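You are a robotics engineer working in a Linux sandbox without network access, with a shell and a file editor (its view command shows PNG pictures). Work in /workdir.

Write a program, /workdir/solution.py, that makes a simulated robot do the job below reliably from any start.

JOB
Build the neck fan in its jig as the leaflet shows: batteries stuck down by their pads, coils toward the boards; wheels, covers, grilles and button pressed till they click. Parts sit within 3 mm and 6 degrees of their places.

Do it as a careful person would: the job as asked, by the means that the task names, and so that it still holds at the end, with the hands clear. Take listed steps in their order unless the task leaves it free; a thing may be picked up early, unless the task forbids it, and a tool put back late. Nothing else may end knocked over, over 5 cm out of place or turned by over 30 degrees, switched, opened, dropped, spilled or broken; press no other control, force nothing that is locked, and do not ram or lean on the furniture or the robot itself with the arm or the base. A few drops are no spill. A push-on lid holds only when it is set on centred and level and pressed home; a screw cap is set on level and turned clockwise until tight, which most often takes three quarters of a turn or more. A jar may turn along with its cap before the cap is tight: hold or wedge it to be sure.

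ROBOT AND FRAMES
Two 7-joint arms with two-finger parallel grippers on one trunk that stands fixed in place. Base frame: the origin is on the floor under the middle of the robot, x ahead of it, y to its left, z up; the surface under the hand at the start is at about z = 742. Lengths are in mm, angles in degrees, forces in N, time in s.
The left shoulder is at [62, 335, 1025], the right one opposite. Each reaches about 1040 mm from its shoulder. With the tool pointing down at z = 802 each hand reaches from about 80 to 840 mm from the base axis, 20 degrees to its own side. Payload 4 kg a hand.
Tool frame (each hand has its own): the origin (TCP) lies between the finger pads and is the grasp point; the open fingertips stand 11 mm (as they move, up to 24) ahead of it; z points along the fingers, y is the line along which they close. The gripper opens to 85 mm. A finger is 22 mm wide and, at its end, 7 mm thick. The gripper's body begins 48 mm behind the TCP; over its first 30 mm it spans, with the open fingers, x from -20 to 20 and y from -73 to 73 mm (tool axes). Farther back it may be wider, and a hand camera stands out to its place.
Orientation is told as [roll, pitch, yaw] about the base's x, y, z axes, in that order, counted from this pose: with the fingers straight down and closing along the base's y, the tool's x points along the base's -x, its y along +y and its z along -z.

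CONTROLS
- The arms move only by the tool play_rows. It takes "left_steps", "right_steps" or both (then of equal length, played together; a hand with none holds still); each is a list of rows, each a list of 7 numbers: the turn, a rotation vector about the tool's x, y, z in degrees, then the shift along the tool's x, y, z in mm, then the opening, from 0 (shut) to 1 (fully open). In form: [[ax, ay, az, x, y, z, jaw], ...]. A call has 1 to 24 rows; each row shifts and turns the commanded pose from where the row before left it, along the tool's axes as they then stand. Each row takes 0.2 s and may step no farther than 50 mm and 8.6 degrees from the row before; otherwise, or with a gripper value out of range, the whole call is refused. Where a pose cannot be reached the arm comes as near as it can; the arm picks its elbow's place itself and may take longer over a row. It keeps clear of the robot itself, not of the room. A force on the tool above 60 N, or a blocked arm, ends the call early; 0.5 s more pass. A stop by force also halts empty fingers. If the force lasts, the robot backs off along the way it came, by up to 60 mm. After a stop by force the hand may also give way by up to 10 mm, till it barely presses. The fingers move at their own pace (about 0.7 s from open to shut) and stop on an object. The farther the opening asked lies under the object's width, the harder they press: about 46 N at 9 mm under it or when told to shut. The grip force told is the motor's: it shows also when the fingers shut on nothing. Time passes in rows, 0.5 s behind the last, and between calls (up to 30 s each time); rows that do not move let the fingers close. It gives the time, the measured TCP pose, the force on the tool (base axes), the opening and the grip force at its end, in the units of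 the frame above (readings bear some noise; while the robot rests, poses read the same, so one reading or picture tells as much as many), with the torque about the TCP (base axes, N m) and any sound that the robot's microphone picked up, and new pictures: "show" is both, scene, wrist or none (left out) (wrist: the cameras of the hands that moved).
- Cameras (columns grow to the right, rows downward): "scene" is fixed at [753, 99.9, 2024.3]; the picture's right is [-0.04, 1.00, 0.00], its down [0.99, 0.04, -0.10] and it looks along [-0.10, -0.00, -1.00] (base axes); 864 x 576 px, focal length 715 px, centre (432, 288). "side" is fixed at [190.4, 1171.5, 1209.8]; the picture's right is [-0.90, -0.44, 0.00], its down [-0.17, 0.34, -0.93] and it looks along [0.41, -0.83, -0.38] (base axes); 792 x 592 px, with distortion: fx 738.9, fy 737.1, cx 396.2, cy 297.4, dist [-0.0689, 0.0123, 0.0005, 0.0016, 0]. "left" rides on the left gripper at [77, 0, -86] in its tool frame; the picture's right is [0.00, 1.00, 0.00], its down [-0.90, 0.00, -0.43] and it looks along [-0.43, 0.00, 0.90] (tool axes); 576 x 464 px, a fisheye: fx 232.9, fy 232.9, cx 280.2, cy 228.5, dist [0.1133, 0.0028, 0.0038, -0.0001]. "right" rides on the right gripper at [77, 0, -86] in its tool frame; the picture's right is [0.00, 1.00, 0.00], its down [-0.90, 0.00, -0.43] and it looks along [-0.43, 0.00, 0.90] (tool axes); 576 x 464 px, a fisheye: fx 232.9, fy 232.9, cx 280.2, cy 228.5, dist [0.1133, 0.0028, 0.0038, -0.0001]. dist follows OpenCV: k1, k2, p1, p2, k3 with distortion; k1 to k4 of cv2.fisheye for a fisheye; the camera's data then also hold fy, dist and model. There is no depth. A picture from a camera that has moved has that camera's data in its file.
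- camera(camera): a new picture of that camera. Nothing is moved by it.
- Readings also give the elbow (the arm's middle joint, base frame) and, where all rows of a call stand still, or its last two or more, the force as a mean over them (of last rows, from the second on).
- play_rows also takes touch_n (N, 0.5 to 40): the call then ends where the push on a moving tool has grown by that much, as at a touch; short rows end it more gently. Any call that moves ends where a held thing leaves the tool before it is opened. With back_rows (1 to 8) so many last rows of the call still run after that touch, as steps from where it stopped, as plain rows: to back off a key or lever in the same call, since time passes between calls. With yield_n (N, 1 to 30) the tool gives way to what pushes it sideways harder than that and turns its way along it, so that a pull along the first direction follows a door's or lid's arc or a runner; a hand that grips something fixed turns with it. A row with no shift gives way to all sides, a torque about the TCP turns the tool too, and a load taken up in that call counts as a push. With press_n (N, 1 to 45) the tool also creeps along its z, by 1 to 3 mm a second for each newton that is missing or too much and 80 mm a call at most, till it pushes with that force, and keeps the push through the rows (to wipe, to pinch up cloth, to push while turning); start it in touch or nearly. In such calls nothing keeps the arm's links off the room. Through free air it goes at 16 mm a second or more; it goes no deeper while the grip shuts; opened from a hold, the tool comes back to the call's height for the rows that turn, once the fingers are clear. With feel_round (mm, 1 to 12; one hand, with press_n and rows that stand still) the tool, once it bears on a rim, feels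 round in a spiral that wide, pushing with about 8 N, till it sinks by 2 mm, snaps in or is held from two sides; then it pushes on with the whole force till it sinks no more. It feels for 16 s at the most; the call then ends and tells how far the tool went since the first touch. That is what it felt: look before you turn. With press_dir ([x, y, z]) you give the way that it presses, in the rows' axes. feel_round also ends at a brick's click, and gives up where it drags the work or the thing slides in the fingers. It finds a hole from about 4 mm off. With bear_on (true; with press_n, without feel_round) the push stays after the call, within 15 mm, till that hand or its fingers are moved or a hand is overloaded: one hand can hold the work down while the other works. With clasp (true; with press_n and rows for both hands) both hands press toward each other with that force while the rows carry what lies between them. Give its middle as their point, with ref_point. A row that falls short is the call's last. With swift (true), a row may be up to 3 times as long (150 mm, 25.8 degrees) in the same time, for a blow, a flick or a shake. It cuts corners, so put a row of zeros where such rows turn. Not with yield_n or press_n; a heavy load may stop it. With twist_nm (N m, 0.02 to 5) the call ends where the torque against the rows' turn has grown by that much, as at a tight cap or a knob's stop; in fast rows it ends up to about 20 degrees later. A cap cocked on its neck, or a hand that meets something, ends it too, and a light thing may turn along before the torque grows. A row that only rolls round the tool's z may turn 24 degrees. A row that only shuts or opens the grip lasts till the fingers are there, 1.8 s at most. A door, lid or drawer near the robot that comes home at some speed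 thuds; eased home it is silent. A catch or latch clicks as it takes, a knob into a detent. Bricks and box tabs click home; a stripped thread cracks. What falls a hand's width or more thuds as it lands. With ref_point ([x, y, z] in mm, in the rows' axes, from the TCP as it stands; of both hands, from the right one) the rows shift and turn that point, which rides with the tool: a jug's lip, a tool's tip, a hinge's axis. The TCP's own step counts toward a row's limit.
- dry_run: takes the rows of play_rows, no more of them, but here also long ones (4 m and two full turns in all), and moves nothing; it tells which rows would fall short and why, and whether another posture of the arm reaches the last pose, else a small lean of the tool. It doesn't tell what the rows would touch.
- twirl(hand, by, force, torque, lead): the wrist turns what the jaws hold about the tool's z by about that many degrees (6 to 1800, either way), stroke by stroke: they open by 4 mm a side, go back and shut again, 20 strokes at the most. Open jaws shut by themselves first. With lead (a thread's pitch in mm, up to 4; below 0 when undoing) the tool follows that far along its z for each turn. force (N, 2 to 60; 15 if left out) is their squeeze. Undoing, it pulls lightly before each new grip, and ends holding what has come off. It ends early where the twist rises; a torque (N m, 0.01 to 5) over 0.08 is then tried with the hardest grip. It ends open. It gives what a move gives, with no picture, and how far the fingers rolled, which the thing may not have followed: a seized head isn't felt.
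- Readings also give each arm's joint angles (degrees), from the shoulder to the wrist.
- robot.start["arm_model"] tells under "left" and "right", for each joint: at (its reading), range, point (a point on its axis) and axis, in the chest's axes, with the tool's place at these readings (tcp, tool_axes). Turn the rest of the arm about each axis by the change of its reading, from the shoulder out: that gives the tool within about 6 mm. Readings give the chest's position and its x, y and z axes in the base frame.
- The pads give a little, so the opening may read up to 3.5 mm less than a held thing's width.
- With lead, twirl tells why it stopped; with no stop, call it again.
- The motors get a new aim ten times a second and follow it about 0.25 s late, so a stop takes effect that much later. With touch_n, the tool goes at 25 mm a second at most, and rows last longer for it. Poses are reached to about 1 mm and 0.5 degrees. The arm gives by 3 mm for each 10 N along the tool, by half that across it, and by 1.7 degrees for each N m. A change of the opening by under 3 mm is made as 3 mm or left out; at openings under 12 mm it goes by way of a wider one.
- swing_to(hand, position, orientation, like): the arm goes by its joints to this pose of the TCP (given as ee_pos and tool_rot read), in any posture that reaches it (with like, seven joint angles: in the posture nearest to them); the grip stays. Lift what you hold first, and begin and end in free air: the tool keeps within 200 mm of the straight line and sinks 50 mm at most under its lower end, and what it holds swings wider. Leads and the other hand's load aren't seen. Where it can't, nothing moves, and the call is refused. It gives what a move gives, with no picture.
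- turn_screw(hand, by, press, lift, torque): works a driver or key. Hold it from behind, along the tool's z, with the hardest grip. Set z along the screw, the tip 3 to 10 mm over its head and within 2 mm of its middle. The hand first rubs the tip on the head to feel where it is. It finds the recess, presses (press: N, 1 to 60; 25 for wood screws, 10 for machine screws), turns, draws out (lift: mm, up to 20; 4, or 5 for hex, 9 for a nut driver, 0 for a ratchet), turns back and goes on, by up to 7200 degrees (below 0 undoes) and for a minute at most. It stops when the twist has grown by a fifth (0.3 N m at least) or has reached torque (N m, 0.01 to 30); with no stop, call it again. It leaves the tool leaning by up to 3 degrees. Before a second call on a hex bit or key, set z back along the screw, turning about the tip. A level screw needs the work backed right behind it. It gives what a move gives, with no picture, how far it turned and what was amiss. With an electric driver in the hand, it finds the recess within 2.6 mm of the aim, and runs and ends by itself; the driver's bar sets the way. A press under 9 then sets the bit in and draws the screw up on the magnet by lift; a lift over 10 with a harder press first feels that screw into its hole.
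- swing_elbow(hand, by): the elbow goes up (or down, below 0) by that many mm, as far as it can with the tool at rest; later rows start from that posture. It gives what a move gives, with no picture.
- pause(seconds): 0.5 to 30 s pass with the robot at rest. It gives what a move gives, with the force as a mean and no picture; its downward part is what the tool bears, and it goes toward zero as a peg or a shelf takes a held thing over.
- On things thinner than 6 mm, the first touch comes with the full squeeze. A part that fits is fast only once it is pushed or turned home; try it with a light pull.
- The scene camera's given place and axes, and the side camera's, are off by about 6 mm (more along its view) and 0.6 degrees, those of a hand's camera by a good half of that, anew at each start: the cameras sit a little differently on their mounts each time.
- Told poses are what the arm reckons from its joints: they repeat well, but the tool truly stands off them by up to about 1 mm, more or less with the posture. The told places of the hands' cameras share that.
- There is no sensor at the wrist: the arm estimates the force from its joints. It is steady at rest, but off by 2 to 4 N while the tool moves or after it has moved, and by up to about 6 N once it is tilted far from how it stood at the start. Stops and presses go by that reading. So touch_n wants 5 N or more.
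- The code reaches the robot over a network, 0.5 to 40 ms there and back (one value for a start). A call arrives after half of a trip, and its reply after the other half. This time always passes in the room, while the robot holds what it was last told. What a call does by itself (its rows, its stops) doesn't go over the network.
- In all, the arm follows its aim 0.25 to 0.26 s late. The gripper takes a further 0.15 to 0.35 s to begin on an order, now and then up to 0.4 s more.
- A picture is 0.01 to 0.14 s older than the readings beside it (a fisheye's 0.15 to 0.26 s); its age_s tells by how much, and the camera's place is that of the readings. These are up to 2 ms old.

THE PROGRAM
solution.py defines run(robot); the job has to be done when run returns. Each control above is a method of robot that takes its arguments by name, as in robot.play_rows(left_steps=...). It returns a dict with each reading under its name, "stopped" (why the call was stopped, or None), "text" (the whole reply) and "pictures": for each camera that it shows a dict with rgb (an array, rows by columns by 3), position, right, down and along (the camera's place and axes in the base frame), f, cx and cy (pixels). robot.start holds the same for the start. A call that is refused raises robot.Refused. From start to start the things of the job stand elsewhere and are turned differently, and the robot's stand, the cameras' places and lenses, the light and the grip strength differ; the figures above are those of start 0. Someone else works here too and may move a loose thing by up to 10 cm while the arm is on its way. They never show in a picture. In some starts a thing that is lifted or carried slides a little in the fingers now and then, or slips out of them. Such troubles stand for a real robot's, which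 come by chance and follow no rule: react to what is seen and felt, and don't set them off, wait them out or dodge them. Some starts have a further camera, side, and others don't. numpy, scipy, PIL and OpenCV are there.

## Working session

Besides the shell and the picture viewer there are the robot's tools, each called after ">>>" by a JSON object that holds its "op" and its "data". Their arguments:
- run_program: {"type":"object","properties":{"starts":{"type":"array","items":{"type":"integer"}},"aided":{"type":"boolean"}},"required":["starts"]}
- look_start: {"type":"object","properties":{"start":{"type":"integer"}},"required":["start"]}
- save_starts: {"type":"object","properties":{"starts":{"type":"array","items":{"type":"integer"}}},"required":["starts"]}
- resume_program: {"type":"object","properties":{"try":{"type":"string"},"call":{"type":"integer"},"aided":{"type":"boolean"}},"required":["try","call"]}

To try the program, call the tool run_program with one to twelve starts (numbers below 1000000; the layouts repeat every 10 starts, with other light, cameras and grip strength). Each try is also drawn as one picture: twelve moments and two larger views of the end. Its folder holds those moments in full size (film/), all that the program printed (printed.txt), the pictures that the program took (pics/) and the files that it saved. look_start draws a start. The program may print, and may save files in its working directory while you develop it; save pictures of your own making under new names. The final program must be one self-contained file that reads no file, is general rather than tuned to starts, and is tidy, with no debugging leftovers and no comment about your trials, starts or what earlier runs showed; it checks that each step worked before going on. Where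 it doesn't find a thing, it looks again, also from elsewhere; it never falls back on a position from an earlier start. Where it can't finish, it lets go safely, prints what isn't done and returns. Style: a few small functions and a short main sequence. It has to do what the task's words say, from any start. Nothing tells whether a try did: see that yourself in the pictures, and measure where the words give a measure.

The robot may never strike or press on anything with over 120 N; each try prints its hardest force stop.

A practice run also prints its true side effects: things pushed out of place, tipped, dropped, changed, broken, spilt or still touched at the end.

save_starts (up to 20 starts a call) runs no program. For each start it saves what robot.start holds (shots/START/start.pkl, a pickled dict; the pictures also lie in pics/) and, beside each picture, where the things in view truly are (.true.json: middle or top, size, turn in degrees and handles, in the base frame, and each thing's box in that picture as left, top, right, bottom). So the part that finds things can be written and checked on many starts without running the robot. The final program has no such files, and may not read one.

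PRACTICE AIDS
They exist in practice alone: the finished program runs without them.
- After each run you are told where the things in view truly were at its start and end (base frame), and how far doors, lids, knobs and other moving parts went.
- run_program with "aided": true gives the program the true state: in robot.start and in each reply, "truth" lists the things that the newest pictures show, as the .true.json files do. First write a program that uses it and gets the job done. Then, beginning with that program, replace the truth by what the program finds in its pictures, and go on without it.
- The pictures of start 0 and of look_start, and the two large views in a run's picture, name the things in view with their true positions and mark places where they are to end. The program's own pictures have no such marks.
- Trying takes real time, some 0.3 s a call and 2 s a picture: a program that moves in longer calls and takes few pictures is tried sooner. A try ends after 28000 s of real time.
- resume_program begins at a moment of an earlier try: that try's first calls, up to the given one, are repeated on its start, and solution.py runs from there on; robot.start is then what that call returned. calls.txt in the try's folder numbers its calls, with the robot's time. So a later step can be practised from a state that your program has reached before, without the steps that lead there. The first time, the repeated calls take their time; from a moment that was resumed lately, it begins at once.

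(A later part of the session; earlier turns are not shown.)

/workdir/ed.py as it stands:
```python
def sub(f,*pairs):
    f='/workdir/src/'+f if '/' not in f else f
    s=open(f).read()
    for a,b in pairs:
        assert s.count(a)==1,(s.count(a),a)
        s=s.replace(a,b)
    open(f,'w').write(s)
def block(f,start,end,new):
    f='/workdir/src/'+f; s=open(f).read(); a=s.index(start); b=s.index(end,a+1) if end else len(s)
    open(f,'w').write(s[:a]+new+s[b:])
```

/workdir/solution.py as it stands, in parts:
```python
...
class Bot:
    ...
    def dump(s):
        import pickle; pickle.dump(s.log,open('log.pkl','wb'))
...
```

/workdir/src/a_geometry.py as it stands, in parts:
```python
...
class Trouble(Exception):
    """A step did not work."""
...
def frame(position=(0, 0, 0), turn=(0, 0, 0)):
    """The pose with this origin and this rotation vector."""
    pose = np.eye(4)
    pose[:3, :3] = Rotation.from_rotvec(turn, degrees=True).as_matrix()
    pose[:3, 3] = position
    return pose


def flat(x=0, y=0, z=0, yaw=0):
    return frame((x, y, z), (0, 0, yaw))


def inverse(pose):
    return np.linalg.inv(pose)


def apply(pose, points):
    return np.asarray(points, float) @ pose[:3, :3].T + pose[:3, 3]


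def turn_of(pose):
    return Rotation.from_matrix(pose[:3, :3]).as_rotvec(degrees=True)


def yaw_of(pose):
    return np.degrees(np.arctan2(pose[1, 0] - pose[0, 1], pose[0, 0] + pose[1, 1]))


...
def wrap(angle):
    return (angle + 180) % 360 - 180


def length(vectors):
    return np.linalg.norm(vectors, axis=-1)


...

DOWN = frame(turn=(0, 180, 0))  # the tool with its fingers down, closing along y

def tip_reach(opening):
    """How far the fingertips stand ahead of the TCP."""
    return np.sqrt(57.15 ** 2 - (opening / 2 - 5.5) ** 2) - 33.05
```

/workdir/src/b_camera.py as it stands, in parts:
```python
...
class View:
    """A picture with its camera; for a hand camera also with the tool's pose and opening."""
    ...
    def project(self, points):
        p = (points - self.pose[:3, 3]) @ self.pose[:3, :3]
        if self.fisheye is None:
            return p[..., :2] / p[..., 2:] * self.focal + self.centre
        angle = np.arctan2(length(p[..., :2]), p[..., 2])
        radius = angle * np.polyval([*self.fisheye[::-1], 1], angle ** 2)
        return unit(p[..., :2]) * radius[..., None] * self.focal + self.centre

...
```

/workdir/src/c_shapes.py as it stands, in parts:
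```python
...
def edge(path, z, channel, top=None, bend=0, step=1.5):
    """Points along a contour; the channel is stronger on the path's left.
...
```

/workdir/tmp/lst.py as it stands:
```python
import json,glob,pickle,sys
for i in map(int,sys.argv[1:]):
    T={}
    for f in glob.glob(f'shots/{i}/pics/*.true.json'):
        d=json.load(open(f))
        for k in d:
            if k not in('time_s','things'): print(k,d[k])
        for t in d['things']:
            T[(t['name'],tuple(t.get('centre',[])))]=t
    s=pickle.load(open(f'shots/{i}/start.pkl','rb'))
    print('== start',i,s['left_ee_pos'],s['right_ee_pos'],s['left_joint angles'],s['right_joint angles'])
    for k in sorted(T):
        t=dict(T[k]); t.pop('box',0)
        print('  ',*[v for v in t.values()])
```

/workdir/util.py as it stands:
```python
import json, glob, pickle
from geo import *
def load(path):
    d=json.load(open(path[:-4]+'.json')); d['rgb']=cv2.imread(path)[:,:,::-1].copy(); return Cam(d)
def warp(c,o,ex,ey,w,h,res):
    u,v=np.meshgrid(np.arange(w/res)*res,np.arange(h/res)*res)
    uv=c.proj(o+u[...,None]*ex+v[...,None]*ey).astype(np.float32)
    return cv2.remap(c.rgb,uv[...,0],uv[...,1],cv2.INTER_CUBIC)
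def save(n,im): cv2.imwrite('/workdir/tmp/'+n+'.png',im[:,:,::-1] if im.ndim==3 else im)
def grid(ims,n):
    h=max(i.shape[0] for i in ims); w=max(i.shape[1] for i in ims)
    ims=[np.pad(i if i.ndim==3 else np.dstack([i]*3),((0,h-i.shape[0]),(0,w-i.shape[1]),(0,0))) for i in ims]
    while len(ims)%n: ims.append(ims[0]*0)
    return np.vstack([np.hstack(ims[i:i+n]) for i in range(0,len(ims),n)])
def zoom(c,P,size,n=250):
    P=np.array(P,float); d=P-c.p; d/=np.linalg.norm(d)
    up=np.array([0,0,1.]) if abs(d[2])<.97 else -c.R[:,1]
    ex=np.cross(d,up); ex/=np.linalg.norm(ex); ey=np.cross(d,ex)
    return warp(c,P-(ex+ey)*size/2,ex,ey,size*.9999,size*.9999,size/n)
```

View /workdir/tmp/a.png

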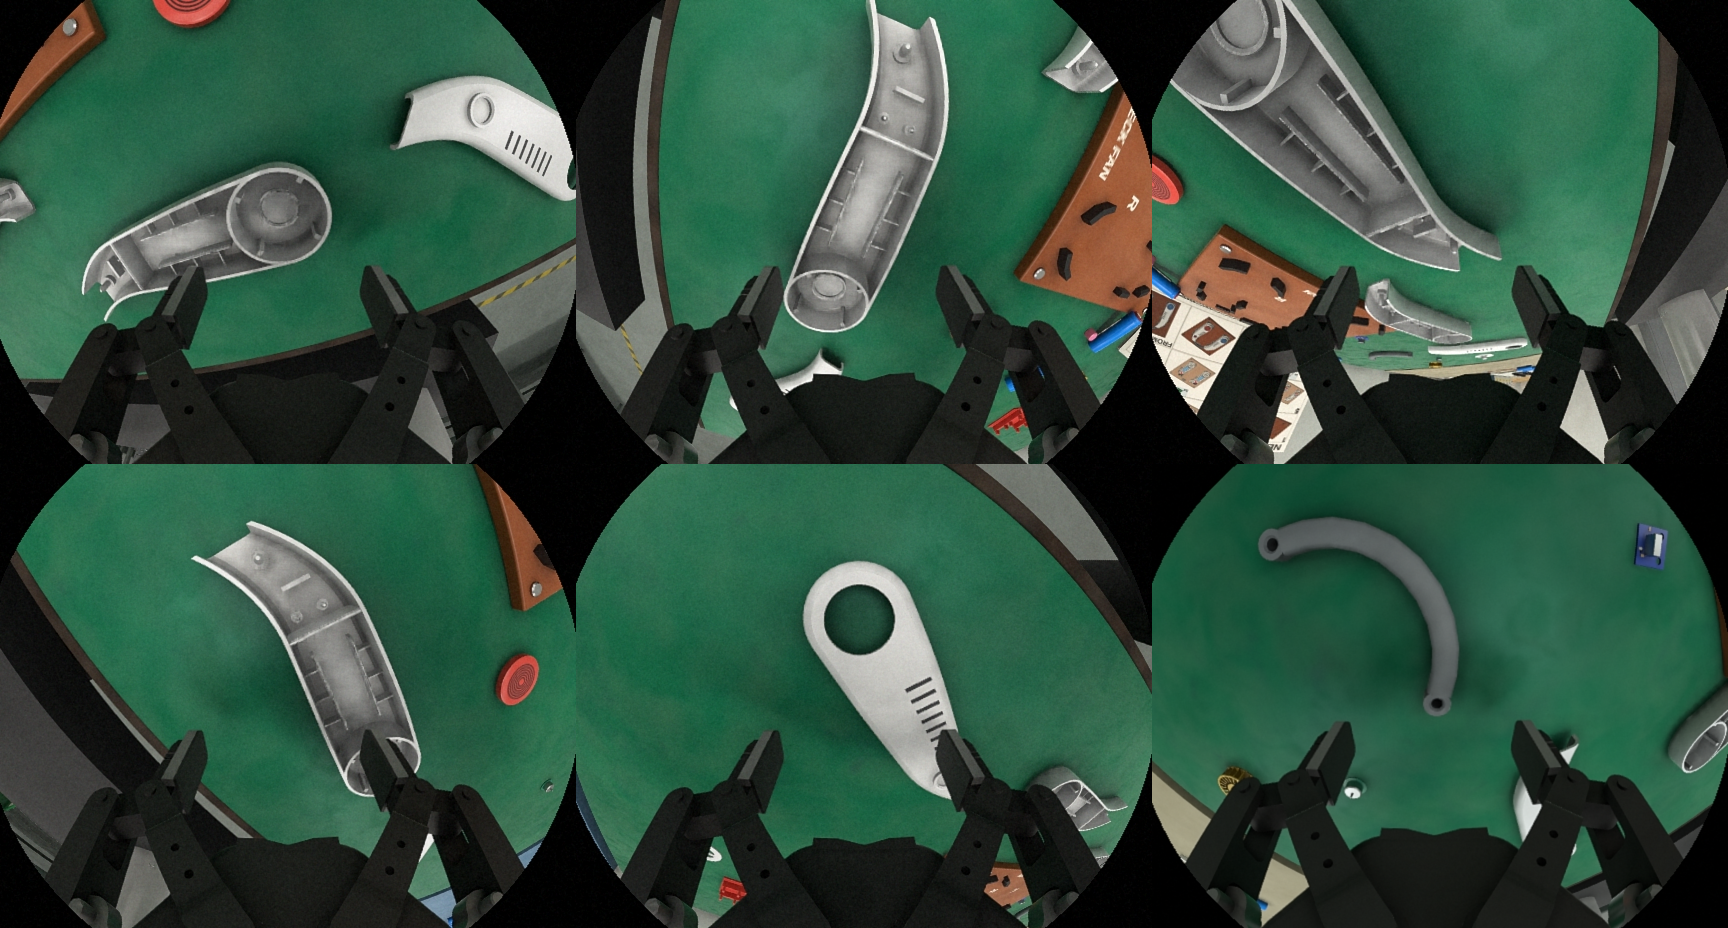

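```bash
cd /workdir
cat > tmp/q2.py <<'E'
import sys; sys.path.insert(0,'/workdir')
from dev import *
ims=[]
for i in range(20):
    s=pickle.load(open(f'shots/{i}/start.pkl','rb'))
    ims.append(cv2.resize(s['pictures']['scene']['rgb'],(432,288),interpolation=cv2.INTER_AREA))
    if i==0: print(s['arm_model']['right'], {k:v for k,v in s['pictures']['scene'].items() if k!='rgb'})
    print(i,{k:v for k,v in s['pictures']['scene'].items() if k in('dist','model','f','position')},s['pictures']['scene']['rgb'].shape)
save('a',grid(ims,4))
E
python3 tmp/q2.py; python3 tmp/lst.py 1 3 8 11 18| grep -E "==|battery"
```

```text
{'at': [16.61, 25.88, -24.7, 83.83, 11.02, 72.62, 137.69], 'range': [[-175.0, 175.0], [-126.0, 126.0], [-175.0, 175.0], [2.0, 145.0], [-175.0, 175.0], [-117.0, 117.0], [-175.0, 175.0]], 'point': [[60.0, -330.0, -128.4], [61.5, -335.2, 0.0], [151.4, -315.0, 189.3], [235.4, -283.9, 379.7], [378.4, -144.8, 318.8], [453.0, -76.5, 287.3], [453.0, -76.3, 119.8]], 'axis': [[0.0, 0.0, 1.0], [-0.2859, 0.9583, 0.0], [-0.4183, -0.1248, -0.8997], [-0.6199, 0.7632, 0.1824], [-0.7049, -0.6438, 0.2977], [-0.6743, 0.7384, 0.0], [-0.0008, -0.0007, 1.0]], 'slides': [False, False, False, False, False, False, False], 'tcp': [453.1, -76.2, -22.2], 'tool_axes': [[-1.0, -0.0016, -0.0008], [-0.0016, 1.0, 0.0007], [0.0008, 0.0007, -1.0]]} {'position': array([ 753. ,   99.9, 2024.3]), 'right': array([-0.04,  1.  ,  0.  ]), 'down': array([ 0.99,  0.04, -0.1 ]), 'along': array([-0.1, -0. , -1. ]), 'f': 714.6, 'cx': 432.0, 'cy': 288.0, 'age_s': 0.084}
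0 {'position': array([ 753. ,   99.9, 2024.3]), 'f': 714.6} (576, 864, 3)
1 {'position': array([ 308.6,  383.7, 1945.1]), 'f': 681.7} (576, 864, 3)
2 {'position': array([ 856.9,  -43.5, 1911.8]), 'f': 738.9} (576, 864, 3)
3 {'position': array([ 200.4,    5. , 1833.1]), 'f': 702.9} (576, 864, 3)
4 {'position': array([ 879.1,  -11.2, 1893.5]), 'f': 753.7} (576, 864, 3)
5 {'position': array([ 762.9,  149.4, 1909.7]), 'f': 658.3} (576, 864, 3)
6 {'position': array([ 289.4,  123.9, 2013.6]), 'f': 664.3} (576, 864, 3)
7 {'position': array([ 864.2,  -24.8, 1956.3]), 'f': 691.7} (576, 864, 3)
8 {'position': array([ 812.1, -143.3, 2259.9]), 'f': 731.3} (576, 864, 3)
9 {'position': array([ 782.4, -195.9, 1857.5]), 'f': 541.6} (576, 864, 3)
10 {'position': array([ 324.5,  118.6, 2030.7]), 'f': 611.2} (576, 864, 3)
11 {'position': array([ 686.9,  120.3, 1979. ]), 'f': 545.7} (576, 864, 3)
12 {'position': array([ 734.7,   62.6, 1941.8]), 'f': 631.0} (576, 864, 3)
13 {'position': array([ 861.4,  -92. , 1895.5]), 'f': 648.5} (576, 864, 3)
14 {'position': array([ 852.7, -286.1, 1861.4]), 'f': 686.2} (576, 864, 3)
15 {'position': array([ 270.3,  -62.4, 1905.5]), 'f': 564.1} (576, 864, 3)
16 {'position': array([ 829.2, -510.5, 1650.4]), 'f': 478.8} (576, 864, 3)
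17 {'position': array([ 907.9,   19.5, 2298.8]), 'f': 791.3} (576, 864, 3)
18 {'position': array([ 200.5, -268.7, 2179.3]), 'f': 791.3} (576, 864, 3)
19 {'position': array([ 819.5,  -17.7, 1896.5]), 'f': 548.2} (576, 864, 3)
== start 1 [435.3, 325.6, 1086.2] [453.9, -74.1, 1062.8] [-53.0, 27.5, -82.8, 88.0, 27.2, 88.4, 150.3] [21.5, 23.3, -17.9, 75.1, 7.0, 82.6, 141.1]
   padded battery [500.0, -133.0, 750.0] [71.0, 18.0, 19.0] -85.0 0 [741.0, 760.0]
   padded battery [760.0, -316.0, 751.0] [71.0, 18.0, 19.0] -157.0 1 [740.0, 761.0]
== start 3 [507.0, 196.1, 1000.0] [489.3, -237.2, 1043.6] [-10.4, 29.8, -43.3, 84.1, 20.7, 74.2, 145.3] [-26.4, 30.8, -63.7, 83.2, 27.5, 82.8, 142.6]
   padded battery [668.0, -307.0, 740.0] [71.0, 18.0, 19.0] 59.0 0 [731.0, 750.0]
   padded battery [738.0, -215.0, 746.0] [71.0, 18.0, 19.0] 91.0 12 [729.0, 763.0]
== start 8 [444.1, 313.9, 1077.1] [443.2, -122.7, 1083.4] [-48.5, 26.7, -77.7, 87.9, 26.1, 86.3, 150.3] [6.5, 19.9, -31.9, 78.4, 10.3, 84.6, 142.2]
   padded battery [605.0, 112.0, 771.0] [71.0, 18.0, 19.0] -92.0 0 [761.0, 780.0]
   padded battery [835.0, -305.0, 759.0] [71.0, 18.0, 19.0] 165.0 0 [749.0, 768.0]
== start 11 [493.6, 386.9, 1045.5] [449.8, -96.2, 1055.0] [31.7, 24.8, 59.8, 86.2, -21.5, 81.3, -151.0] [15.4, 22.0, -23.1, 79.4, 8.6, 80.4, 141.4]
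   padded battery [500.0, -133.0, 755.0] [71.0, 18.0, 19.0] -85.0 0 [746.0, 765.0]
   padded battery [760.0, -316.0, 756.0] [71.0, 18.0, 19.0] -157.0 1 [745.0, 766.0]
== start 18 [441.7, 317.1, 1046.4] [447.6, -105.4, 1047.8] [126.6, -45.0, 77.4, 96.0, 43.9, 94.5, 130.1] [9.0, 22.4, -31.3, 81.6, 11.7, 79.1, 139.5]
   padded battery [605.0, 112.0, 754.0] [71.0, 18.0, 19.0] -92.0 0 [744.0, 764.0]
   padded battery [835.0, -305.0, 742.0] [71.0, 18.0, 19.0] 165.0 0 [732.0, 752.0]
```

View /workdir/tmp/a.png

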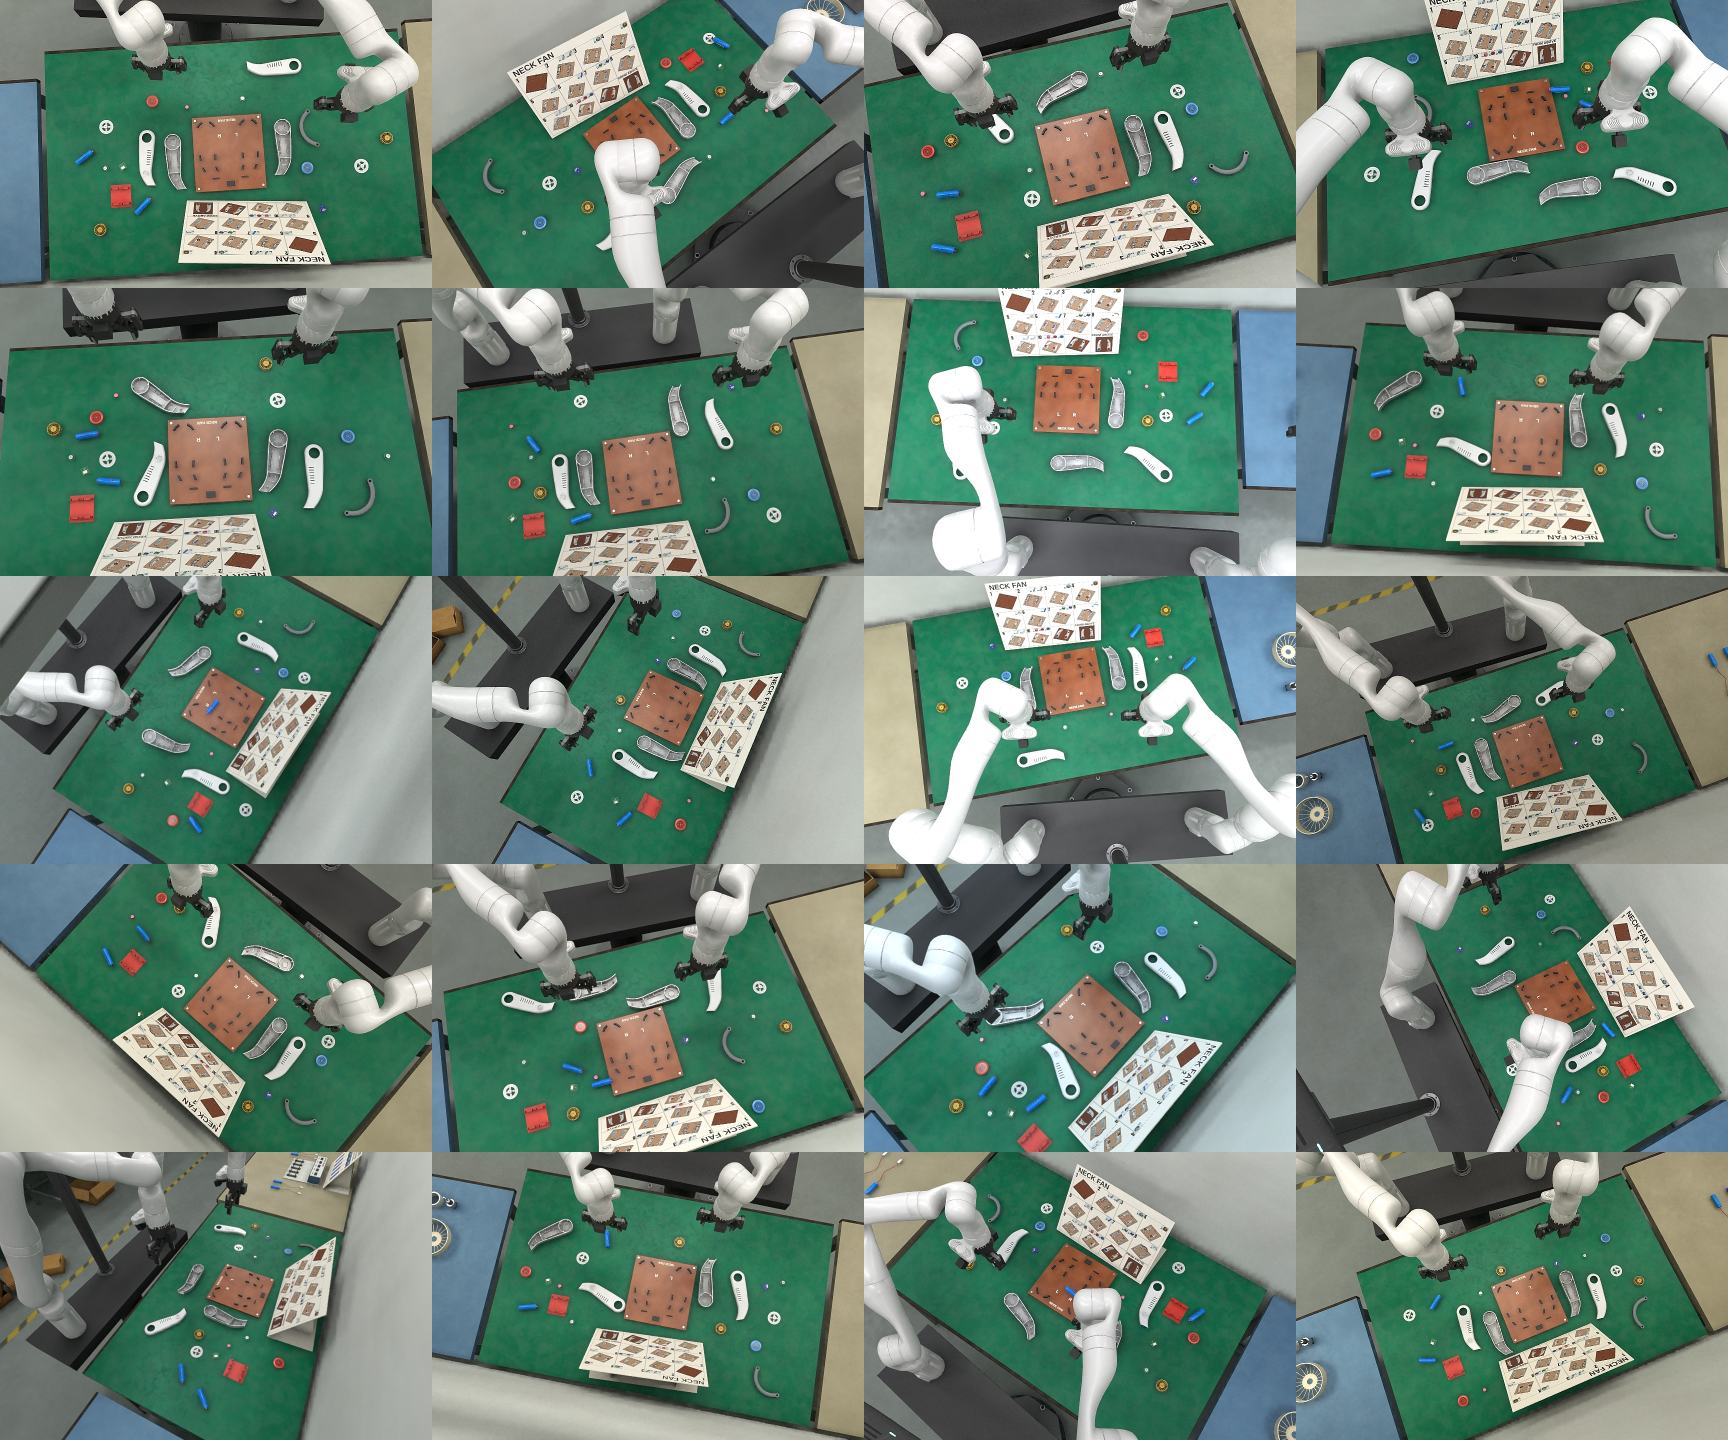

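```bash
cd /workdir && cat > tmp/e1.py <<'E'
import sys; sys.path.insert(0,'/workdir')
from ed import *
sub('a_geometry.py',("DOWN = frame(turn=(0, 180, 0))  # the tool with its fingers down, closing along y",
'''def raised(pose, height):
    return flat(z=height) @ pose


DOWN = frame(turn=(180, 0, 0))  # the tool with its fingers down, closing along y, its camera toward x'''))
open('/workdir/src/c_shapes.py','a').write('''
LEAFLET_HALF, LEAFLET_DEPTH, LEAFLET_SLOPE = 210, 157, 1.6


def leaflet_edges():
    edges = edge([(90, LEAFLET_HALF), (0, LEAFLET_HALF), (0, -LEAFLET_HALF), (90, -LEAFLET_HALF)], 0, RED, step=4)
    edges[:, 2] = edges[:, 0] * LEAFLET_SLOPE
    return edges

''')
E
python3 tmp/e1.py
cat > src/g_hand.py <<'E'

# ---------------------------------------------------------------- moving a hand

TIP, WRIST, WIDE = tip_reach(0), 309.5, 85
NEAR, FAR = 275, 722  # the wrist's distances from its shoulder between which the arm moves freely


def line(start, end, step=45):
    """Poses along the straight way from start to end, a row apart."""
    shift, turn = end[:3, 3] - start[:3, 3], turn_of(inverse(start) @ end)
    count = int(max(length(shift) / step, length(turn) / 7.5)) + 1
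    return [frame(shift * u) @ start @ frame(turn=turn * u) for u in np.linspace(0, 1, count + 1)[1:]]


class Hand:
    """One arm with its gripper and camera; aim is the pose that it was last told to take."""

    def __init__(self, robot, name):
        self.robot, self.name, self.reading = robot, name, robot.start
        self.side = 1 if name == "left" else -1
        self.shoulder = np.array([60, 330 * self.side, 1025.0])
        self.home = self.pointing((150, 690 * self.side, 890))
        self.aim, self.jaw = self.pose, WIDE
        self.mount, self.jig = np.eye(4), None

    def read(self, what):
        return np.array(self.reading[f"{self.name}_{what}"])

    @property
    def pose(self):
        turn = Rotation.from_euler("xyz", self.read("tool_rot"), degrees=True).as_rotvec(degrees=True)
        return frame(self.read("ee_pos"), turn) @ frame(turn=(0, 180, 0))

    def bearing(self, point):
        return np.degrees(np.arctan2(point[1] - self.shoulder[1], point[0] - self.shoulder[0]))

    def polar(self, pose):
        """A pose as bearing and distance from the shoulder, height, lean (two angles) and twist of the wrist."""
        bearing = self.bearing(pose[:3, 3])
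        local = inverse(flat(*self.shoulder[:2], 0, bearing)) @ pose @ DOWN
        twist = yaw_of(local)
        return np.r_[bearing, local[[0, 2], 3], turn_of(local @ flat(yaw=-twist))[:2], twist]

    def from_polar(self, bearing, distance, height, lean_x, lean_y, twist):
        return (flat(*self.shoulder[:2], 0, bearing) @ frame((distance, 0, height), (lean_x, lean_y, 0))
                @ flat(yaw=twist) @ DOWN)

    def reaches(self, pose):
        return NEAR < length(apply(pose, (0, 0, -WRIST)) - self.shoulder) < FAR and abs(self.polar(pose)[5]) < 150

    def pointing(self, point, twist=0):
        """The most upright pose within reach that has the shut fingertips at point."""
        for lean in sorted(range(-20, 60), key=abs):
            pose = self.from_polar(self.bearing(point), length((point - self.shoulder)[:2]), point[2], 0, -lean, twist)
            if self.reaches(pose @ flat(z=-TIP)):
                return pose @ flat(z=-TIP)
        raise Trouble("out of reach")

    def move(self, *poses, jaw=None, step=45, **options):
        """Goes straight through the poses; tells whether it got to the end without a stop."""
        self.jaw = self.jaw if jaw is None else min(max(jaw, 0), WIDE)
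        path = [self.aim]
        for pose in poses or [self.aim]:
            path += line(path[-1], pose, step)
        steps = [inverse(a) @ b for a, b in zip(path, path[1:])]
        rows = [np.r_[turn_of(s), s[:3, 3], self.jaw / WIDE].tolist() for s in steps]
        for first in range(0, len(rows), 24):
            self.reading = self.robot.play_rows(**{f"{self.name}_steps": rows[first:first + 24]}, **options)
            if self.reading["stopped"]:
                self.aim = self.pose
                return False
        self.aim = path[-1]
        return True

    def go(self, *poses, **options):
        if not self.move(*poses, **options):
            raise Trouble(self.reading["stopped"])

    def touches(self, pose, force=6):
        """Creeps toward pose; tells whether something was met on the way."""
        return not self.move(pose, step=3, touch_n=force)

    def settle(self, pose):
        """Goes to pose and nudges the arm till it reads that pose."""
        self.go(pose)
        for _ in range(4):
            miss = inverse(self.pose) @ pose
            if length(miss[:3, 3]) < 0.25 and length(turn_of(miss)) < 0.25:
                return
            self.aim = self.pose
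            self.go(pose)

    def travel(self, pose, floor, gate, **options):
        """Goes round the shoulder to pose, above floor, and beyond x = gate only straight out and in."""
        ends = [raised(p, max(floor - p[2, 3], 0)) for p in (self.aim, pose)]
        a, b = (self.polar(flat(x=min(gate - p[0, 3], 0)) @ p) for p in ends)
        count = int(max(abs(b[0] - a[0]) / 20, abs(b[5] - a[5]) / 60)) + 1
        arc = [self.from_polar(*p) for p in np.linspace(a, b, count + 1)]
        self.go(ends[0], *[flat(x=min(gate - p[0, 3], 0)) @ p for p in arc], ends[1], pose, **options)

    def unwind(self):
        """Swings the arm home into its plain posture, with the elbow up."""
        bearing = self.bearing(self.home[:3, 3])
        self.reading = self.robot.swing_to(hand=self.name, position=self.home[:3, 3].tolist(),
                                           orientation=[0, 0, float(wrap(bearing + 180))],
                                           like=[float(bearing), 20, 0, 110, 0, 50, 0])
        self.aim = self.pose

    def look(self):
        picture = self.robot.camera(camera=self.name)["pictures"][self.name]
        return View(picture, self.mount, self.pose, float(self.read("opening")))

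E
cat > build.sh <<'E'
#!/bin/sh
# build.sh [extra.py ...]: the sources, then the extras (development only)
cd /workdir; cat src/*.py "$@" > solution.py; python3 -c "import ast;ast.parse(open('solution.py').read())" && wc -l solution.py
E
chmod +x build.sh
cat > tmp/collect.py <<'E'

def run(robot):
    import pickle
    np.set_printoptions(suppress=True,linewidth=200,precision=1)
    H=[Hand(robot,n) for n in('left','right')]; L=[]; out=open('out.txt','w')
    for h in H:
        try: h.unwind()
        except robot.Refused as e: print('refused',e); h.travel(h.home,900,700)
        print(h.name,h.read('joint angles'),h.reading['t'],h.reading['stopped'])
    r=robot.camera(camera='scene'); v=View(r['pictures']['scene']); T=r['truth']
    T=T['things'] if isinstance(T,dict) else T
    L.append(dict(tag='scene',pic=r['pictures']['scene'],truth=T))
    P=np.dstack([*np.mgrid[400:900:2,-400:500:2],np.full((250,450),754)]).astype(float); uv=v.project(P).astype(np.float32)
    im=cv2.remap(v.rgb,uv,None,1).astype(float); m=((im[...,0]>1.2*im[...,1])&(im[...,1]>im[...,2])).astype(np.float32)
    J=P[np.unravel_index(cv2.blur(m,(128,128),borderType=0).argmax(),m.shape)]
    def snap(h,tag,pose):
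        h.travel(pose,830,690); r=robot.camera(camera=h.name)
        L.append(dict(tag=tag,hand=h.name,pic=r['pictures'][h.name],tool=h.pose,opening=float(h.read('opening')),truth=r['truth'],J=J))
        d=inverse(pose)@h.pose; print(tag,h.name,pose[:3,3],d[:3,3],turn_of(d),h.read('joint angles'),h.reading['t'],file=out)
    for h in H:
        spot=J+[-82,75*h.side,0]
        snap(h,'high',h.pointing(spot+[0,0,150]))
        for tw in(-120,-40,40,120): snap(h,'cal',h.pointing(spot+[10,-25*h.side,50],tw))
        for t in sorted(T,key=lambda t:t['centre'][1]*h.side):
            c=np.array(t['centre'],float)
            if c[1]*h.side>0: snap(h,t['name'],h.pointing(apply(flat(*c,h.bearing(c)),(-60,0,55))))
        h.travel(h.home,830,690); print(h.read('joint angles'),h.reading['t'])
    pickle.dump(L,open('log.pkl','wb'))
E
./build.sh tmp/collect.py; python3 -c "
import pickle;L=pickle.load(open('/workdir/runs/004_start13/log.pkl','rb'));print(str(L[3]['truth'])[:600])"
```

```text
477 solution.py
[{'name': 'left bare shell', 'centre': [476.0, 27.0, 754.0], 'size': [68.0, 196.0, 22.0], 'yaw': -171.0, 'tilt': 0, 'foot_top_z': [743.0, 765.0]}, {'name': 'blower motor', 'centre': [627.0, 367.0, 750.0], 'size': [20.0, 20.0, 14.0], 'yaw': 133.0, 'tilt': 0, 'foot_top_z': [743.0, 756.0]}, {'name': 'window plate', 'centre': [522.0, 430.0, 748.0], 'size': [51.0, 51.0, 10.0], 'yaw': 82.0, 'tilt': 0, 'foot_top_z': [743.0, 752.0]}, {'name': 'padded battery', 'centre': [668.0, -307.0, 752.0], 'size': [71.0, 18.0, 19.0], 'yaw': 59.0, 'tilt': 0, 'foot_top_z': [743.0, 762.0]}, {'name': 'charging board',
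```

>>> {"op": "run_program", "data": {"starts": [18], "aided": true}}

```text
start 18: the program ran to its end; ended at 117 s after 58 calls; force stops 0; side effects: none; picture: runs/006_start18/film.png
truly, at the start (base frame, mm): left bare shell middle [412.0, 214.0, 743.0], turned 167.0 degrees; blower motor middle [540.0, 548.0, 739.0], turned -108.0 degrees; window plate middle [838.0, 455.0, 737.0], turned 57.0 degrees; padded battery middle [605.0, 112.0, 754.0], turned -92.0 degrees; charging board middle [657.0, 359.0, 737.0], turned 48.0 degrees; right bare shell middle [537.0, -120.0, 743.0], turned -77.0 degrees; blower motor middle [548.0, -281.0, 739.0], turned 165.0 degrees; window plate middle [963.0, -139.0, 737.0], turned -104.0 degrees; padded battery middle [835.0, -305.0, 742.0], turned 165.0 degrees; control board middle [646.0, -242.0, 737.0], turned 158.0 degrees; neck band middle [695.0, 626.0, 738.0], turned -135.0 degrees; blower wheel middle [439.0, 523.0, 739.0], turned -60.0 degrees; left shell cover middle [596.0, 448.0, 740.0], turned -78.0 degrees; blue intake grille middle [754.0, 417.0, 737.0], turned 45.0 degrees; blower wheel middle [537.0, -356.0, 739.0], turned 25.0 degrees; right shell cover middle [769.0, -142.0, 741.0], turned 101.0 degrees
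truly, at the end (base frame, mm): left bare shell middle [412.0, 214.0, 743.0], turned 167.0 degrees; blower motor middle [540.0, 548.0, 739.0], turned -108.0 degrees; window plate middle [838.0, 455.0, 737.0], turned 57.0 degrees; padded battery middle [605.0, 112.0, 754.0], turned -92.0 degrees; charging board middle [657.0, 359.0, 737.0], turned 48.0 degrees; right bare shell middle [537.0, -120.0, 743.0], turned -77.0 degrees; blower motor middle [548.0, -281.0, 739.0], turned 165.0 degrees; window plate middle [963.0, -139.0, 737.0], turned -104.0 degrees; padded battery middle [835.0, -305.0, 742.0], turned 165.0 degrees; control board middle [646.0, -242.0, 737.0], turned 158.0 degrees; neck band middle [695.0, 626.0, 738.0], turned -135.0 degrees; blower wheel middle [439.0, 523.0, 739.0], turned -60.0 degrees; left shell cover middle [596.0, 448.0, 740.0], turned -78.0 degrees; blue intake grille middle [754.0, 417.0, 737.0], turned 45.0 degrees; blower wheel middle [537.0, -356.0, 739.0], turned 25.0 degrees; right shell cover middle [769.0, -142.0, 741.0], turned 101.0 degrees
left [ 55.9 -72.1  69.6 113.3  65.  100.7 -70.7] 10.8 None
right [-74.5  17.9   2.2 112.   -1.   50.    1.3] 18.5 None
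[ 55.  -71.1  70.1 113.4  64.5  99.4 -70. ] 67.4
[-60.8  18.6  18.9 111.9  -7.3  50.8   7.6] 116.7
```

```bash
cd /workdir; cat runs/006_start18/out.txt; head -5 runs/006_start18/calls.txt | cut -c1-400; python3 -c "
import pickle
s=pickle.load(open('shots/0/start.pkl','rb')); print(s['arm_model']['left'])
for i in range(20):
    s=pickle.load(open(f'shots/{i}/start.pkl','rb')); print(i,s['left_ee_pos'],s['left_joint angles'],s['right_ee_pos'],s['right_joint angles'])
"; grep "go left" runs/004_start13/printed.txt | head -8 | cut -c1-250
```

```text
high left [558.  201.  927.8] [ 0.2 -0.4  0.1] [ 0.3 -0.  -0.1] [155.8 -66.9  85.4  84.3  67.5  96.7 -47.9] 23.4
cal left [568.  176.  827.8] [-0.7  0.4 -0.1] [-0.1 -0.1  0. ] [159.7 -82.9  81.5  87.5  83.2  98.9  68.6] 28.4
cal left [568.  176.  827.8] [-0.9 -0.8 -0.1] [0.1 0.  0. ] [159.2 -79.9  85.6  87.6  80.1  94.8 -10.7] 32.1
cal left [568.  176.  827.8] [ 0.2 -0.7 -0.3] [ 0.1 -0.1  0. ] [159.  -76.   90.9  87.5  75.9  89.9 -89.4] 35.8
cal left [568.  176.  827.8] [ 1.1  0.6 -0.5] [-0.2  0.2  0. ] [ 159.3  -69.8   99.5   87.6   69.4   82.2 -166.8] 39.5
padded battery left [549.3 134.3 832.8] [ 0.6 -1.  -1. ] [ 0.1  0.1 -0.3] [163.7 -77.8  87.1  88.2  78.   93.2 -51. ] 44.4
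left bare shell left [355.  232.8 821.8] [-0.9  0.2 -0.6] [ 0.1  0.2 -0. ] [146.7 -74.3  80.5 131.3  72.3  86.7 -80.6] 46.8
charging board left [597.1 356.1 815.8] [-0.  -1.3 -0.8] [ 0.2 -0.  -0.1] [140.1 -80.1  87.6  86.5  80.4  93.2 -49.9] 49.5
blue intake grille left [694.5 409.5 815.8] [-0.7 -1.2 -1.6] [ 0.3 -0.  -0.2] [146.7 -81.3  89.8  59.1  82.9  94.8 -33.4] 51.4
left shell cover left [537.4 435.1 818.8] [-0.4 -0.8 -1.8] [0.1 0.2 0.2] [126.3 -79.6  85.4  97.5  79.4  93.1 -56.8] 53.5
window plate left [777.5 445.3 815.8] [-0.2 -1.3 -1.6] [-0.1  0.1 -0.1] [157.9 -82.9  88.9  27.6  88.4  93.8 -14.8] 56.1
blower wheel left [385.5 495.8 817.8] [-1.  -0.4 -1. ] [ 0.1  0.1 -0. ] [104.7 -80.6  79.2 121.7  76.4  94.1 -74.8] 59.4
blower motor left [485.4 523.2 817.8] [-0.7 -0.9 -1.5] [0.1 0.  0. ] [113.1 -81.7  82.4 101.9  80.4  95.7 -60.4] 61.3
neck band left [640.6 600.7 816.8] [ 0.2 -1.2 -2. ] [0.1 0.1 0.1] [129.1 -82.5  87.   58.6  85.3  96.4 -33. ] 63.4
high right [558.   51.  927.8] [ 0.7  0.9 -0.1] [ 0.  -0.1  0.3] [ 27.3  52.2 -26.6  50.9  20.9  80.9 -10.8] 75.9
cal right [568.   76.  827.8] [ 0.2 -0.5  0.3] [-0.1  0.1 -0.2] [  38.2   58.1   -0.7   52.5    0.7   69.6 -120. ] 80.4
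cal right [568.   76.  827.8] [0.5 0.5 0.4] [-0.  -0.2 -0.1] [ 31.7  59.4 -17.9  52.2  16.1  70.5 -47.8] 84.1
cal right [568.   76.  827.8] [-0.3  1.1  0.5] [0.2 0.2 0.1] [ 26.3  62.1 -33.8  51.9  30.6  73.1  25.1] 87.8
cal right [568.   76.  827.8] [-1.2 -0.4  0.4] [-0.2  0.1  0. ] [ 22.3  65.5 -47.8  51.9  43.6  76.8  99.6] 91.6
right bare shell right [ 482.1 -144.2  821.8] [0.8 0.9 0.7] [ 0.1 -0.1 -0.1] [  9.8  38.7 -20.8 100.5  18.4  44.3 -15.9] 96.5
window plate right [ 894.1 -153.6  813.4] [ 1.2 -1.1  1.9] [ 0.4 -0.2 -0.1] [  9.3  76.5 -16.5  20.9  17.4  57.7  -3.4] 100.0
right shell cover right [ 711.  -157.4  819.8] [ 2.1 -0.6  0.8] [ 0.  -0.  -0.1] [11.9 63.2 -8.9 43.4  8.3 73.8 -3.3] 103.3
control board right [ 586.7 -250.9  815.8] [ 1.3 -0.1  0.5] [-0.  -0.2 -0.1] [ 3.7 44.8 -8.2 85.3  7.4 50.7 -5.6] 105.4
blower motor right [ 488.3 -287.   817.8] [1.1 0.6 0.5] [ 0.  -0.  -0.2] [  0.1  34.6  -7.7 107.2   6.9  38.7  -6. ] 107.3
padded battery right [ 774.6 -306.9  820.8] [ 2.  -0.3  2. ] [-0.1 -0.2 -0.3] [ 1.  71.9 -4.6 23.4  4.5 84.  -0.7] 110.2
blower wheel right [ 477.1 -352.7  817.8] [1.3 0.3 0.3] [-0.  -0.3 -0.1] [ -7.8  33.5  -6.3 109.3   5.7  37.8  -4.9] 113.0
1 10.8 s swing_to
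2 18.5 s swing_to
3 18.5 s camera
4 23.4 s play_rows
5 23.4 s camera
{'at': [20.23, 33.65, 55.03, 76.89, -27.22, 83.15, -146.62], 'range': [[-175.0, 175.0], [-126.0, 126.0], [-175.0, 175.0], [2.0, 145.0], [-175.0, 175.0], [-117.0, 117.0], [-175.0, 175.0]], 'point': [[60.0, 330.0, -128.4], [61.9, 335.0, 0.0], [173.4, 300.7, 175.1], [285.6, 255.5, 347.4], [461.4, 364.1, 319.4], [549.4, 421.7, 306.6], [549.4, 421.4, 139.1]], 'axis': [[0.0, 0.0, -1.0], [0.3457, 0.9383, 0.0], [0.5199, -0.1916, 0.8324], [-0.4419, 0.7737, 0.4541], [0.8299, 0.5448, -0.1205], [-0.5488, 0.836, -0.0001], [-0.001, -0.0008, -1.0]], 'slides': [False, False, False, False, False, False, False], 'tcp': [549.2, 421.3, -2.9], 'tool_axes': [[-1.0, 0.0017, 0.001], [0.0017, 1.0, -0.0008], [-0.001, -0.0008, -1.0]]}
0 [549.4, 421.3, 1021.8] [20.2, 33.6, 55.0, 76.9, -27.2, 83.2, -146.6] [453.2, -76.2, 1002.7] [16.6, 25.9, -24.7, 83.8, 11.0, 72.6, 137.7]
1 [435.3, 325.6, 1086.2] [-53.0, 27.5, -82.8, 88.0, 27.2, 88.4, 150.3] [453.9, -74.1, 1062.8] [21.5, 23.3, -17.9, 75.1, 7.0, 82.6, 141.1]
2 [490.4, 234.6, 1029.3] [-27.3, 33.4, -67.2, 84.9, 30.8, 81.9, 139.3] [518.0, -163.9, 999.7] [-3.6, 31.7, -39.5, 79.6, 20.2, 75.8, 143.4]
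3 [507.0, 196.1, 1000.0] [-10.4, 29.8, -43.3, 84.1, 20.7, 74.2, 145.3] [489.3, -237.2, 1043.6] [-26.4, 30.8, -63.7, 83.2, 27.5, 82.8, 142.6]
4 [492.9, 230.3, 1035.4] [-25.6, 32.6, -65.2, 83.5, 29.8, 82.5, 140.2] [410.5, -208.3, 1084.3] [-14.8, 11.7, -41.8, 89.5, 8.0, 81.7, 152.5]
5 [431.1, 456.3, 1067.1] [25.3, 15.6, 58.2, 91.1, -13.3, 80.6, -146.0] [376.3, -3.5, 1070.3] [47.5, 19.7, 2.6, 77.7, -0.9, 82.5, 135.1]
6 [484.8, 397.5, 1022.4] [13.1, 19.1, 30.9, 90.1, -10.1, 73.7, -160.8] [488.7, -535.9, 1017.8] [-1.6, 26.6, 38.4, 82.0, -16.7, 77.1, -139.2]
7 [511.1, 185.2, 987.0] [-7.5, 30.9, -40.8, 84.1, 20.6, 72.7, 144.5] [493.3, -228.8, 986.8] [-18.3, 29.0, -48.1, 89.8, 22.4, 71.1, 146.5]
8 [444.1, 313.9, 1077.1] [-48.5, 26.7, -77.7, 87.9, 26.1, 86.3, 150.3] [443.2, -122.7, 1083.4] [6.5, 19.9, -31.9, 78.4, 10.3, 84.6, 142.2]
9 [492.2, 230.6, 1065.6] [-18.1, 25.1, -48.5, 79.4, 18.7, 83.6, 150.3] [515.0, -172.9, 1006.1] [-7.6, 31.9, -44.6, 80.2, 22.4, 76.8, 142.3]
10 [469.4, 274.1, 1077.2] [-34.1, 25.3, -64.4, 83.1, 22.8, 85.7, 150.2] [451.0, -89.4, 1059.9] [17.3, 22.3, -21.6, 77.7, 8.1, 81.5, 141.3]
11 [493.6, 386.9, 1045.5] [31.7, 24.8, 59.8, 86.2, -21.5, 81.3, -151.0] [449.8, -96.2, 1055.0] [15.4, 22.0, -23.1, 79.4, 8.6, 80.4, 141.4]
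12 [527.7, 254.3, 1008.6] [-23.8, 35.2, -57.6, 81.2, 29.7, 79.5, 145.8] [496.3, -222.3, 1033.1] [-23.4, 32.6, -63.1, 82.8, 29.0, 82.0, 140.1]
13 [524.1, 143.2, 1014.7] [1.1, 32.0, -36.0, 75.1, 18.5, 78.7, 143.5] [495.4, -222.7, 1011.2] [-24.8, 34.9, -65.5, 85.9, 31.9, 79.6, 137.4]
14 [520.1, 157.6, 984.8] [-1.2, 32.2, -36.2, 80.7, 19.2, 73.3, 143.6] [489.4, -234.7, 992.4] [-18.8, 27.7, -47.2, 90.1, 21.0, 71.5, 148.2]
15 [502.8, 560.0, 1027.4] [-3.3, 30.2, 41.7, 75.7, -19.8, 81.4, -136.1] [376.2, -13.8, 1034.8] [43.5, 19.8, -1.9, 84.3, 0.6, 75.8, 134.5]
16 [462.8, 423.6, 1013.6] [9.0, 17.0, 29.6, 94.3, -8.8, 71.0, -157.7] [375.9, -12.9, 1048.8] [43.3, 19.5, -2.4, 82.2, 0.8, 78.4, 134.3]
17 [434.4, 151.1, 1057.2] [1.9, 17.6, -32.2, 86.3, 9.5, 78.8, 145.3] [501.5, -210.4, 1013.6] [-21.4, 34.6, -62.5, 83.9, 30.8, 79.9, 137.7]
18 [441.7, 317.1, 1046.4] [126.6, -45.0, 77.4, 96.0, 43.9, 94.5, 130.1] [447.6, -105.4, 1047.8] [9.0, 22.4, -31.3, 81.6, 11.7, 79.1, 139.5]
19 [489.6, 234.4, 1024.1] [-17.2, 25.5, -44.8, 85.8, 18.1, 76.4, 150.8] [522.2, -150.1, 1037.7] [-0.6, 31.1, -38.3, 72.8, 18.8, 82.3, 144.0]
go left [400. 560. 950.] [   0.    0. -160.] err [ 0.6  1.4 -0.4] [ 0.1 -0.1  0.2] F [-1.2, -0.3, 0.1] [-24.  20.  13. 102.  -5.  59.  19.] None 6.8
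go left [687. 468. 819.] [  0. -25.  43.] err [ 0.  -1.5 -0. ] [-0.3 -0.  -0.1] F [-0.8, -1.6, -1.2] [-12.  47. -11.  87.  44.  34. 109.] None 323.7
go left [687. 468. 789.] [  0. -25.  43.] err [-0.3  0.4  0. ] [ 0.1 -0.1 -0.1] F [0.1, -1.2, 0.4] [-10.  50.  -8.  88.  46.  30. 106.] None 324.8
go left [709. 530. 785.] [ 0.  0. 73.] err [ 0.1  0.6 -0.3] [-0.1  0.1  0.2] F [0.9, -0.1, -0.9] [-24.  67. -22.  43.  21.  72. 116.] None 327.0
go left [685. 495. 790.] [  0. -30. 103.] err [ 0.5 -0.2  0.7] [ 0.   0.  -0.1] F [0.2, -0.6, 0.1] [-1. 65.  0. 53. 31. 72. 66.] None 329.1
go left [664. 479. 785.] [  0.   0. 163.] err [-0.  -0.1  0.3] [ 0.1 -0.1  0.2] F [0.1, -1.5, -0.5] [-16.  57.  -4.  64.   3.  59.  29.] None 332.1
go left [633. 419. 785.] [   0.    0. -137.] err [-1.  -0.2  0.1] [-0.2  0.1 -0. ] F [-1.3, 0.1, -0.3] [ -3.  52.  11.  76. -11.  53. -26.] None 334.8
go left [696. 445. 785.] [  0.   0. -77.] err [ 0.   0.1 -1.1] [ 0.   0.3 -0. ] F [-0.7, -0.4, -2.2] [ -0.  62.  26.  56. -24.  67. -79.] None 337.5
```

View /workdir/runs/006_start18/film.png

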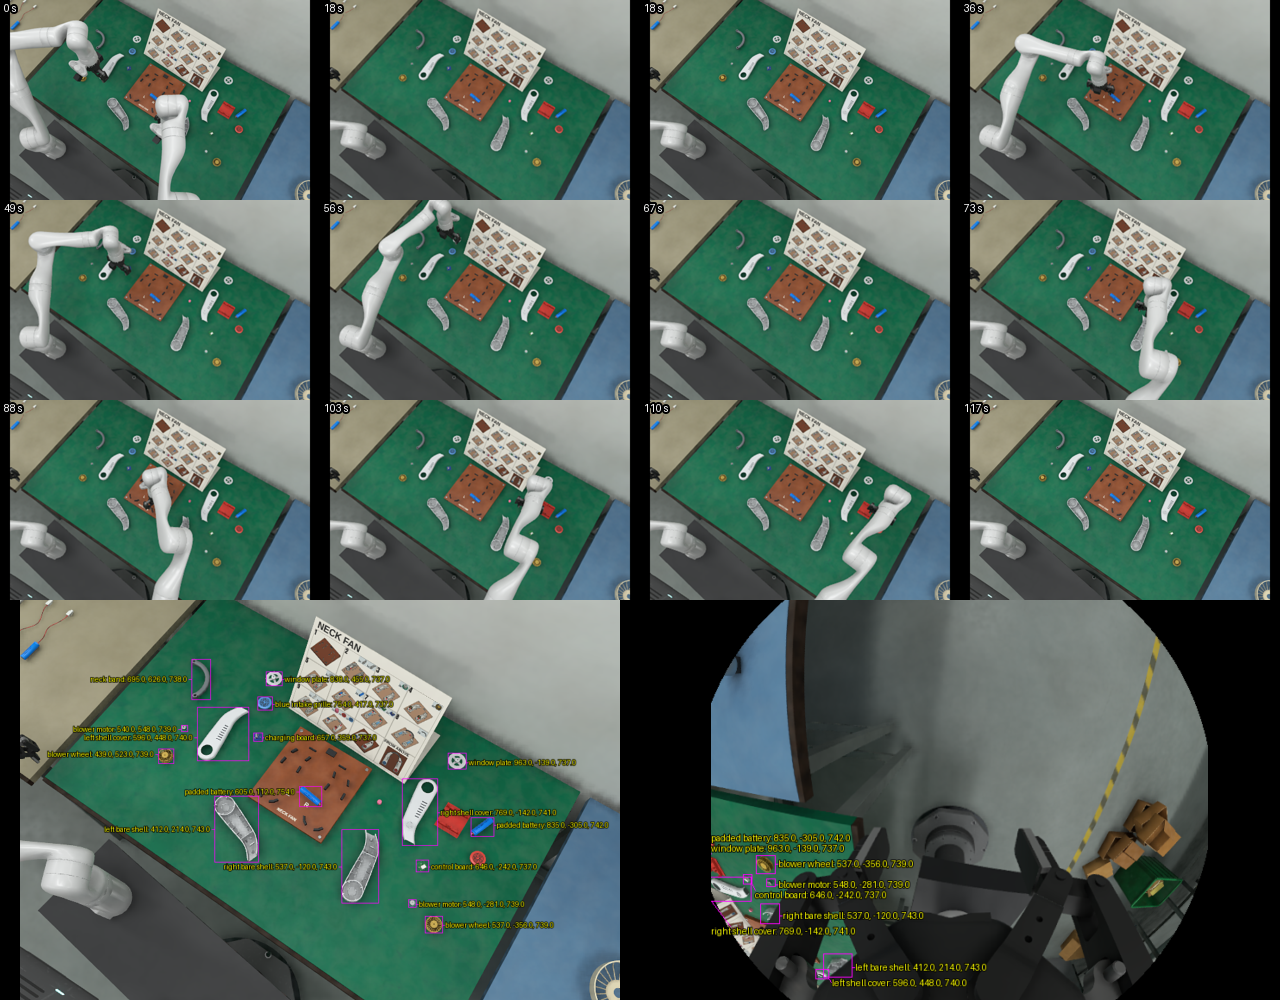

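```bash
cd /workdir && python3 - <<'E'
from ed import *
sub('g_hand.py',("like=[float(bearing), 20,","like=[-abs(float(bearing)), 20,"))
sub('/workdir/tmp/collect.py',("        print(h.name,h.read('joint angles'),h.reading['t'],h.reading['stopped'])","        print(h.name,h.read('joint angles'),h.reading['t'],h.reading['stopped'],file=out)"),("print(h.read('joint angles'),h.reading['t'])\n    pickle","print(h.read('joint angles'),h.reading['t'],file=out)\n    pickle"))
E
./build.sh tmp/collect.py
```

```text
477 solution.py
```

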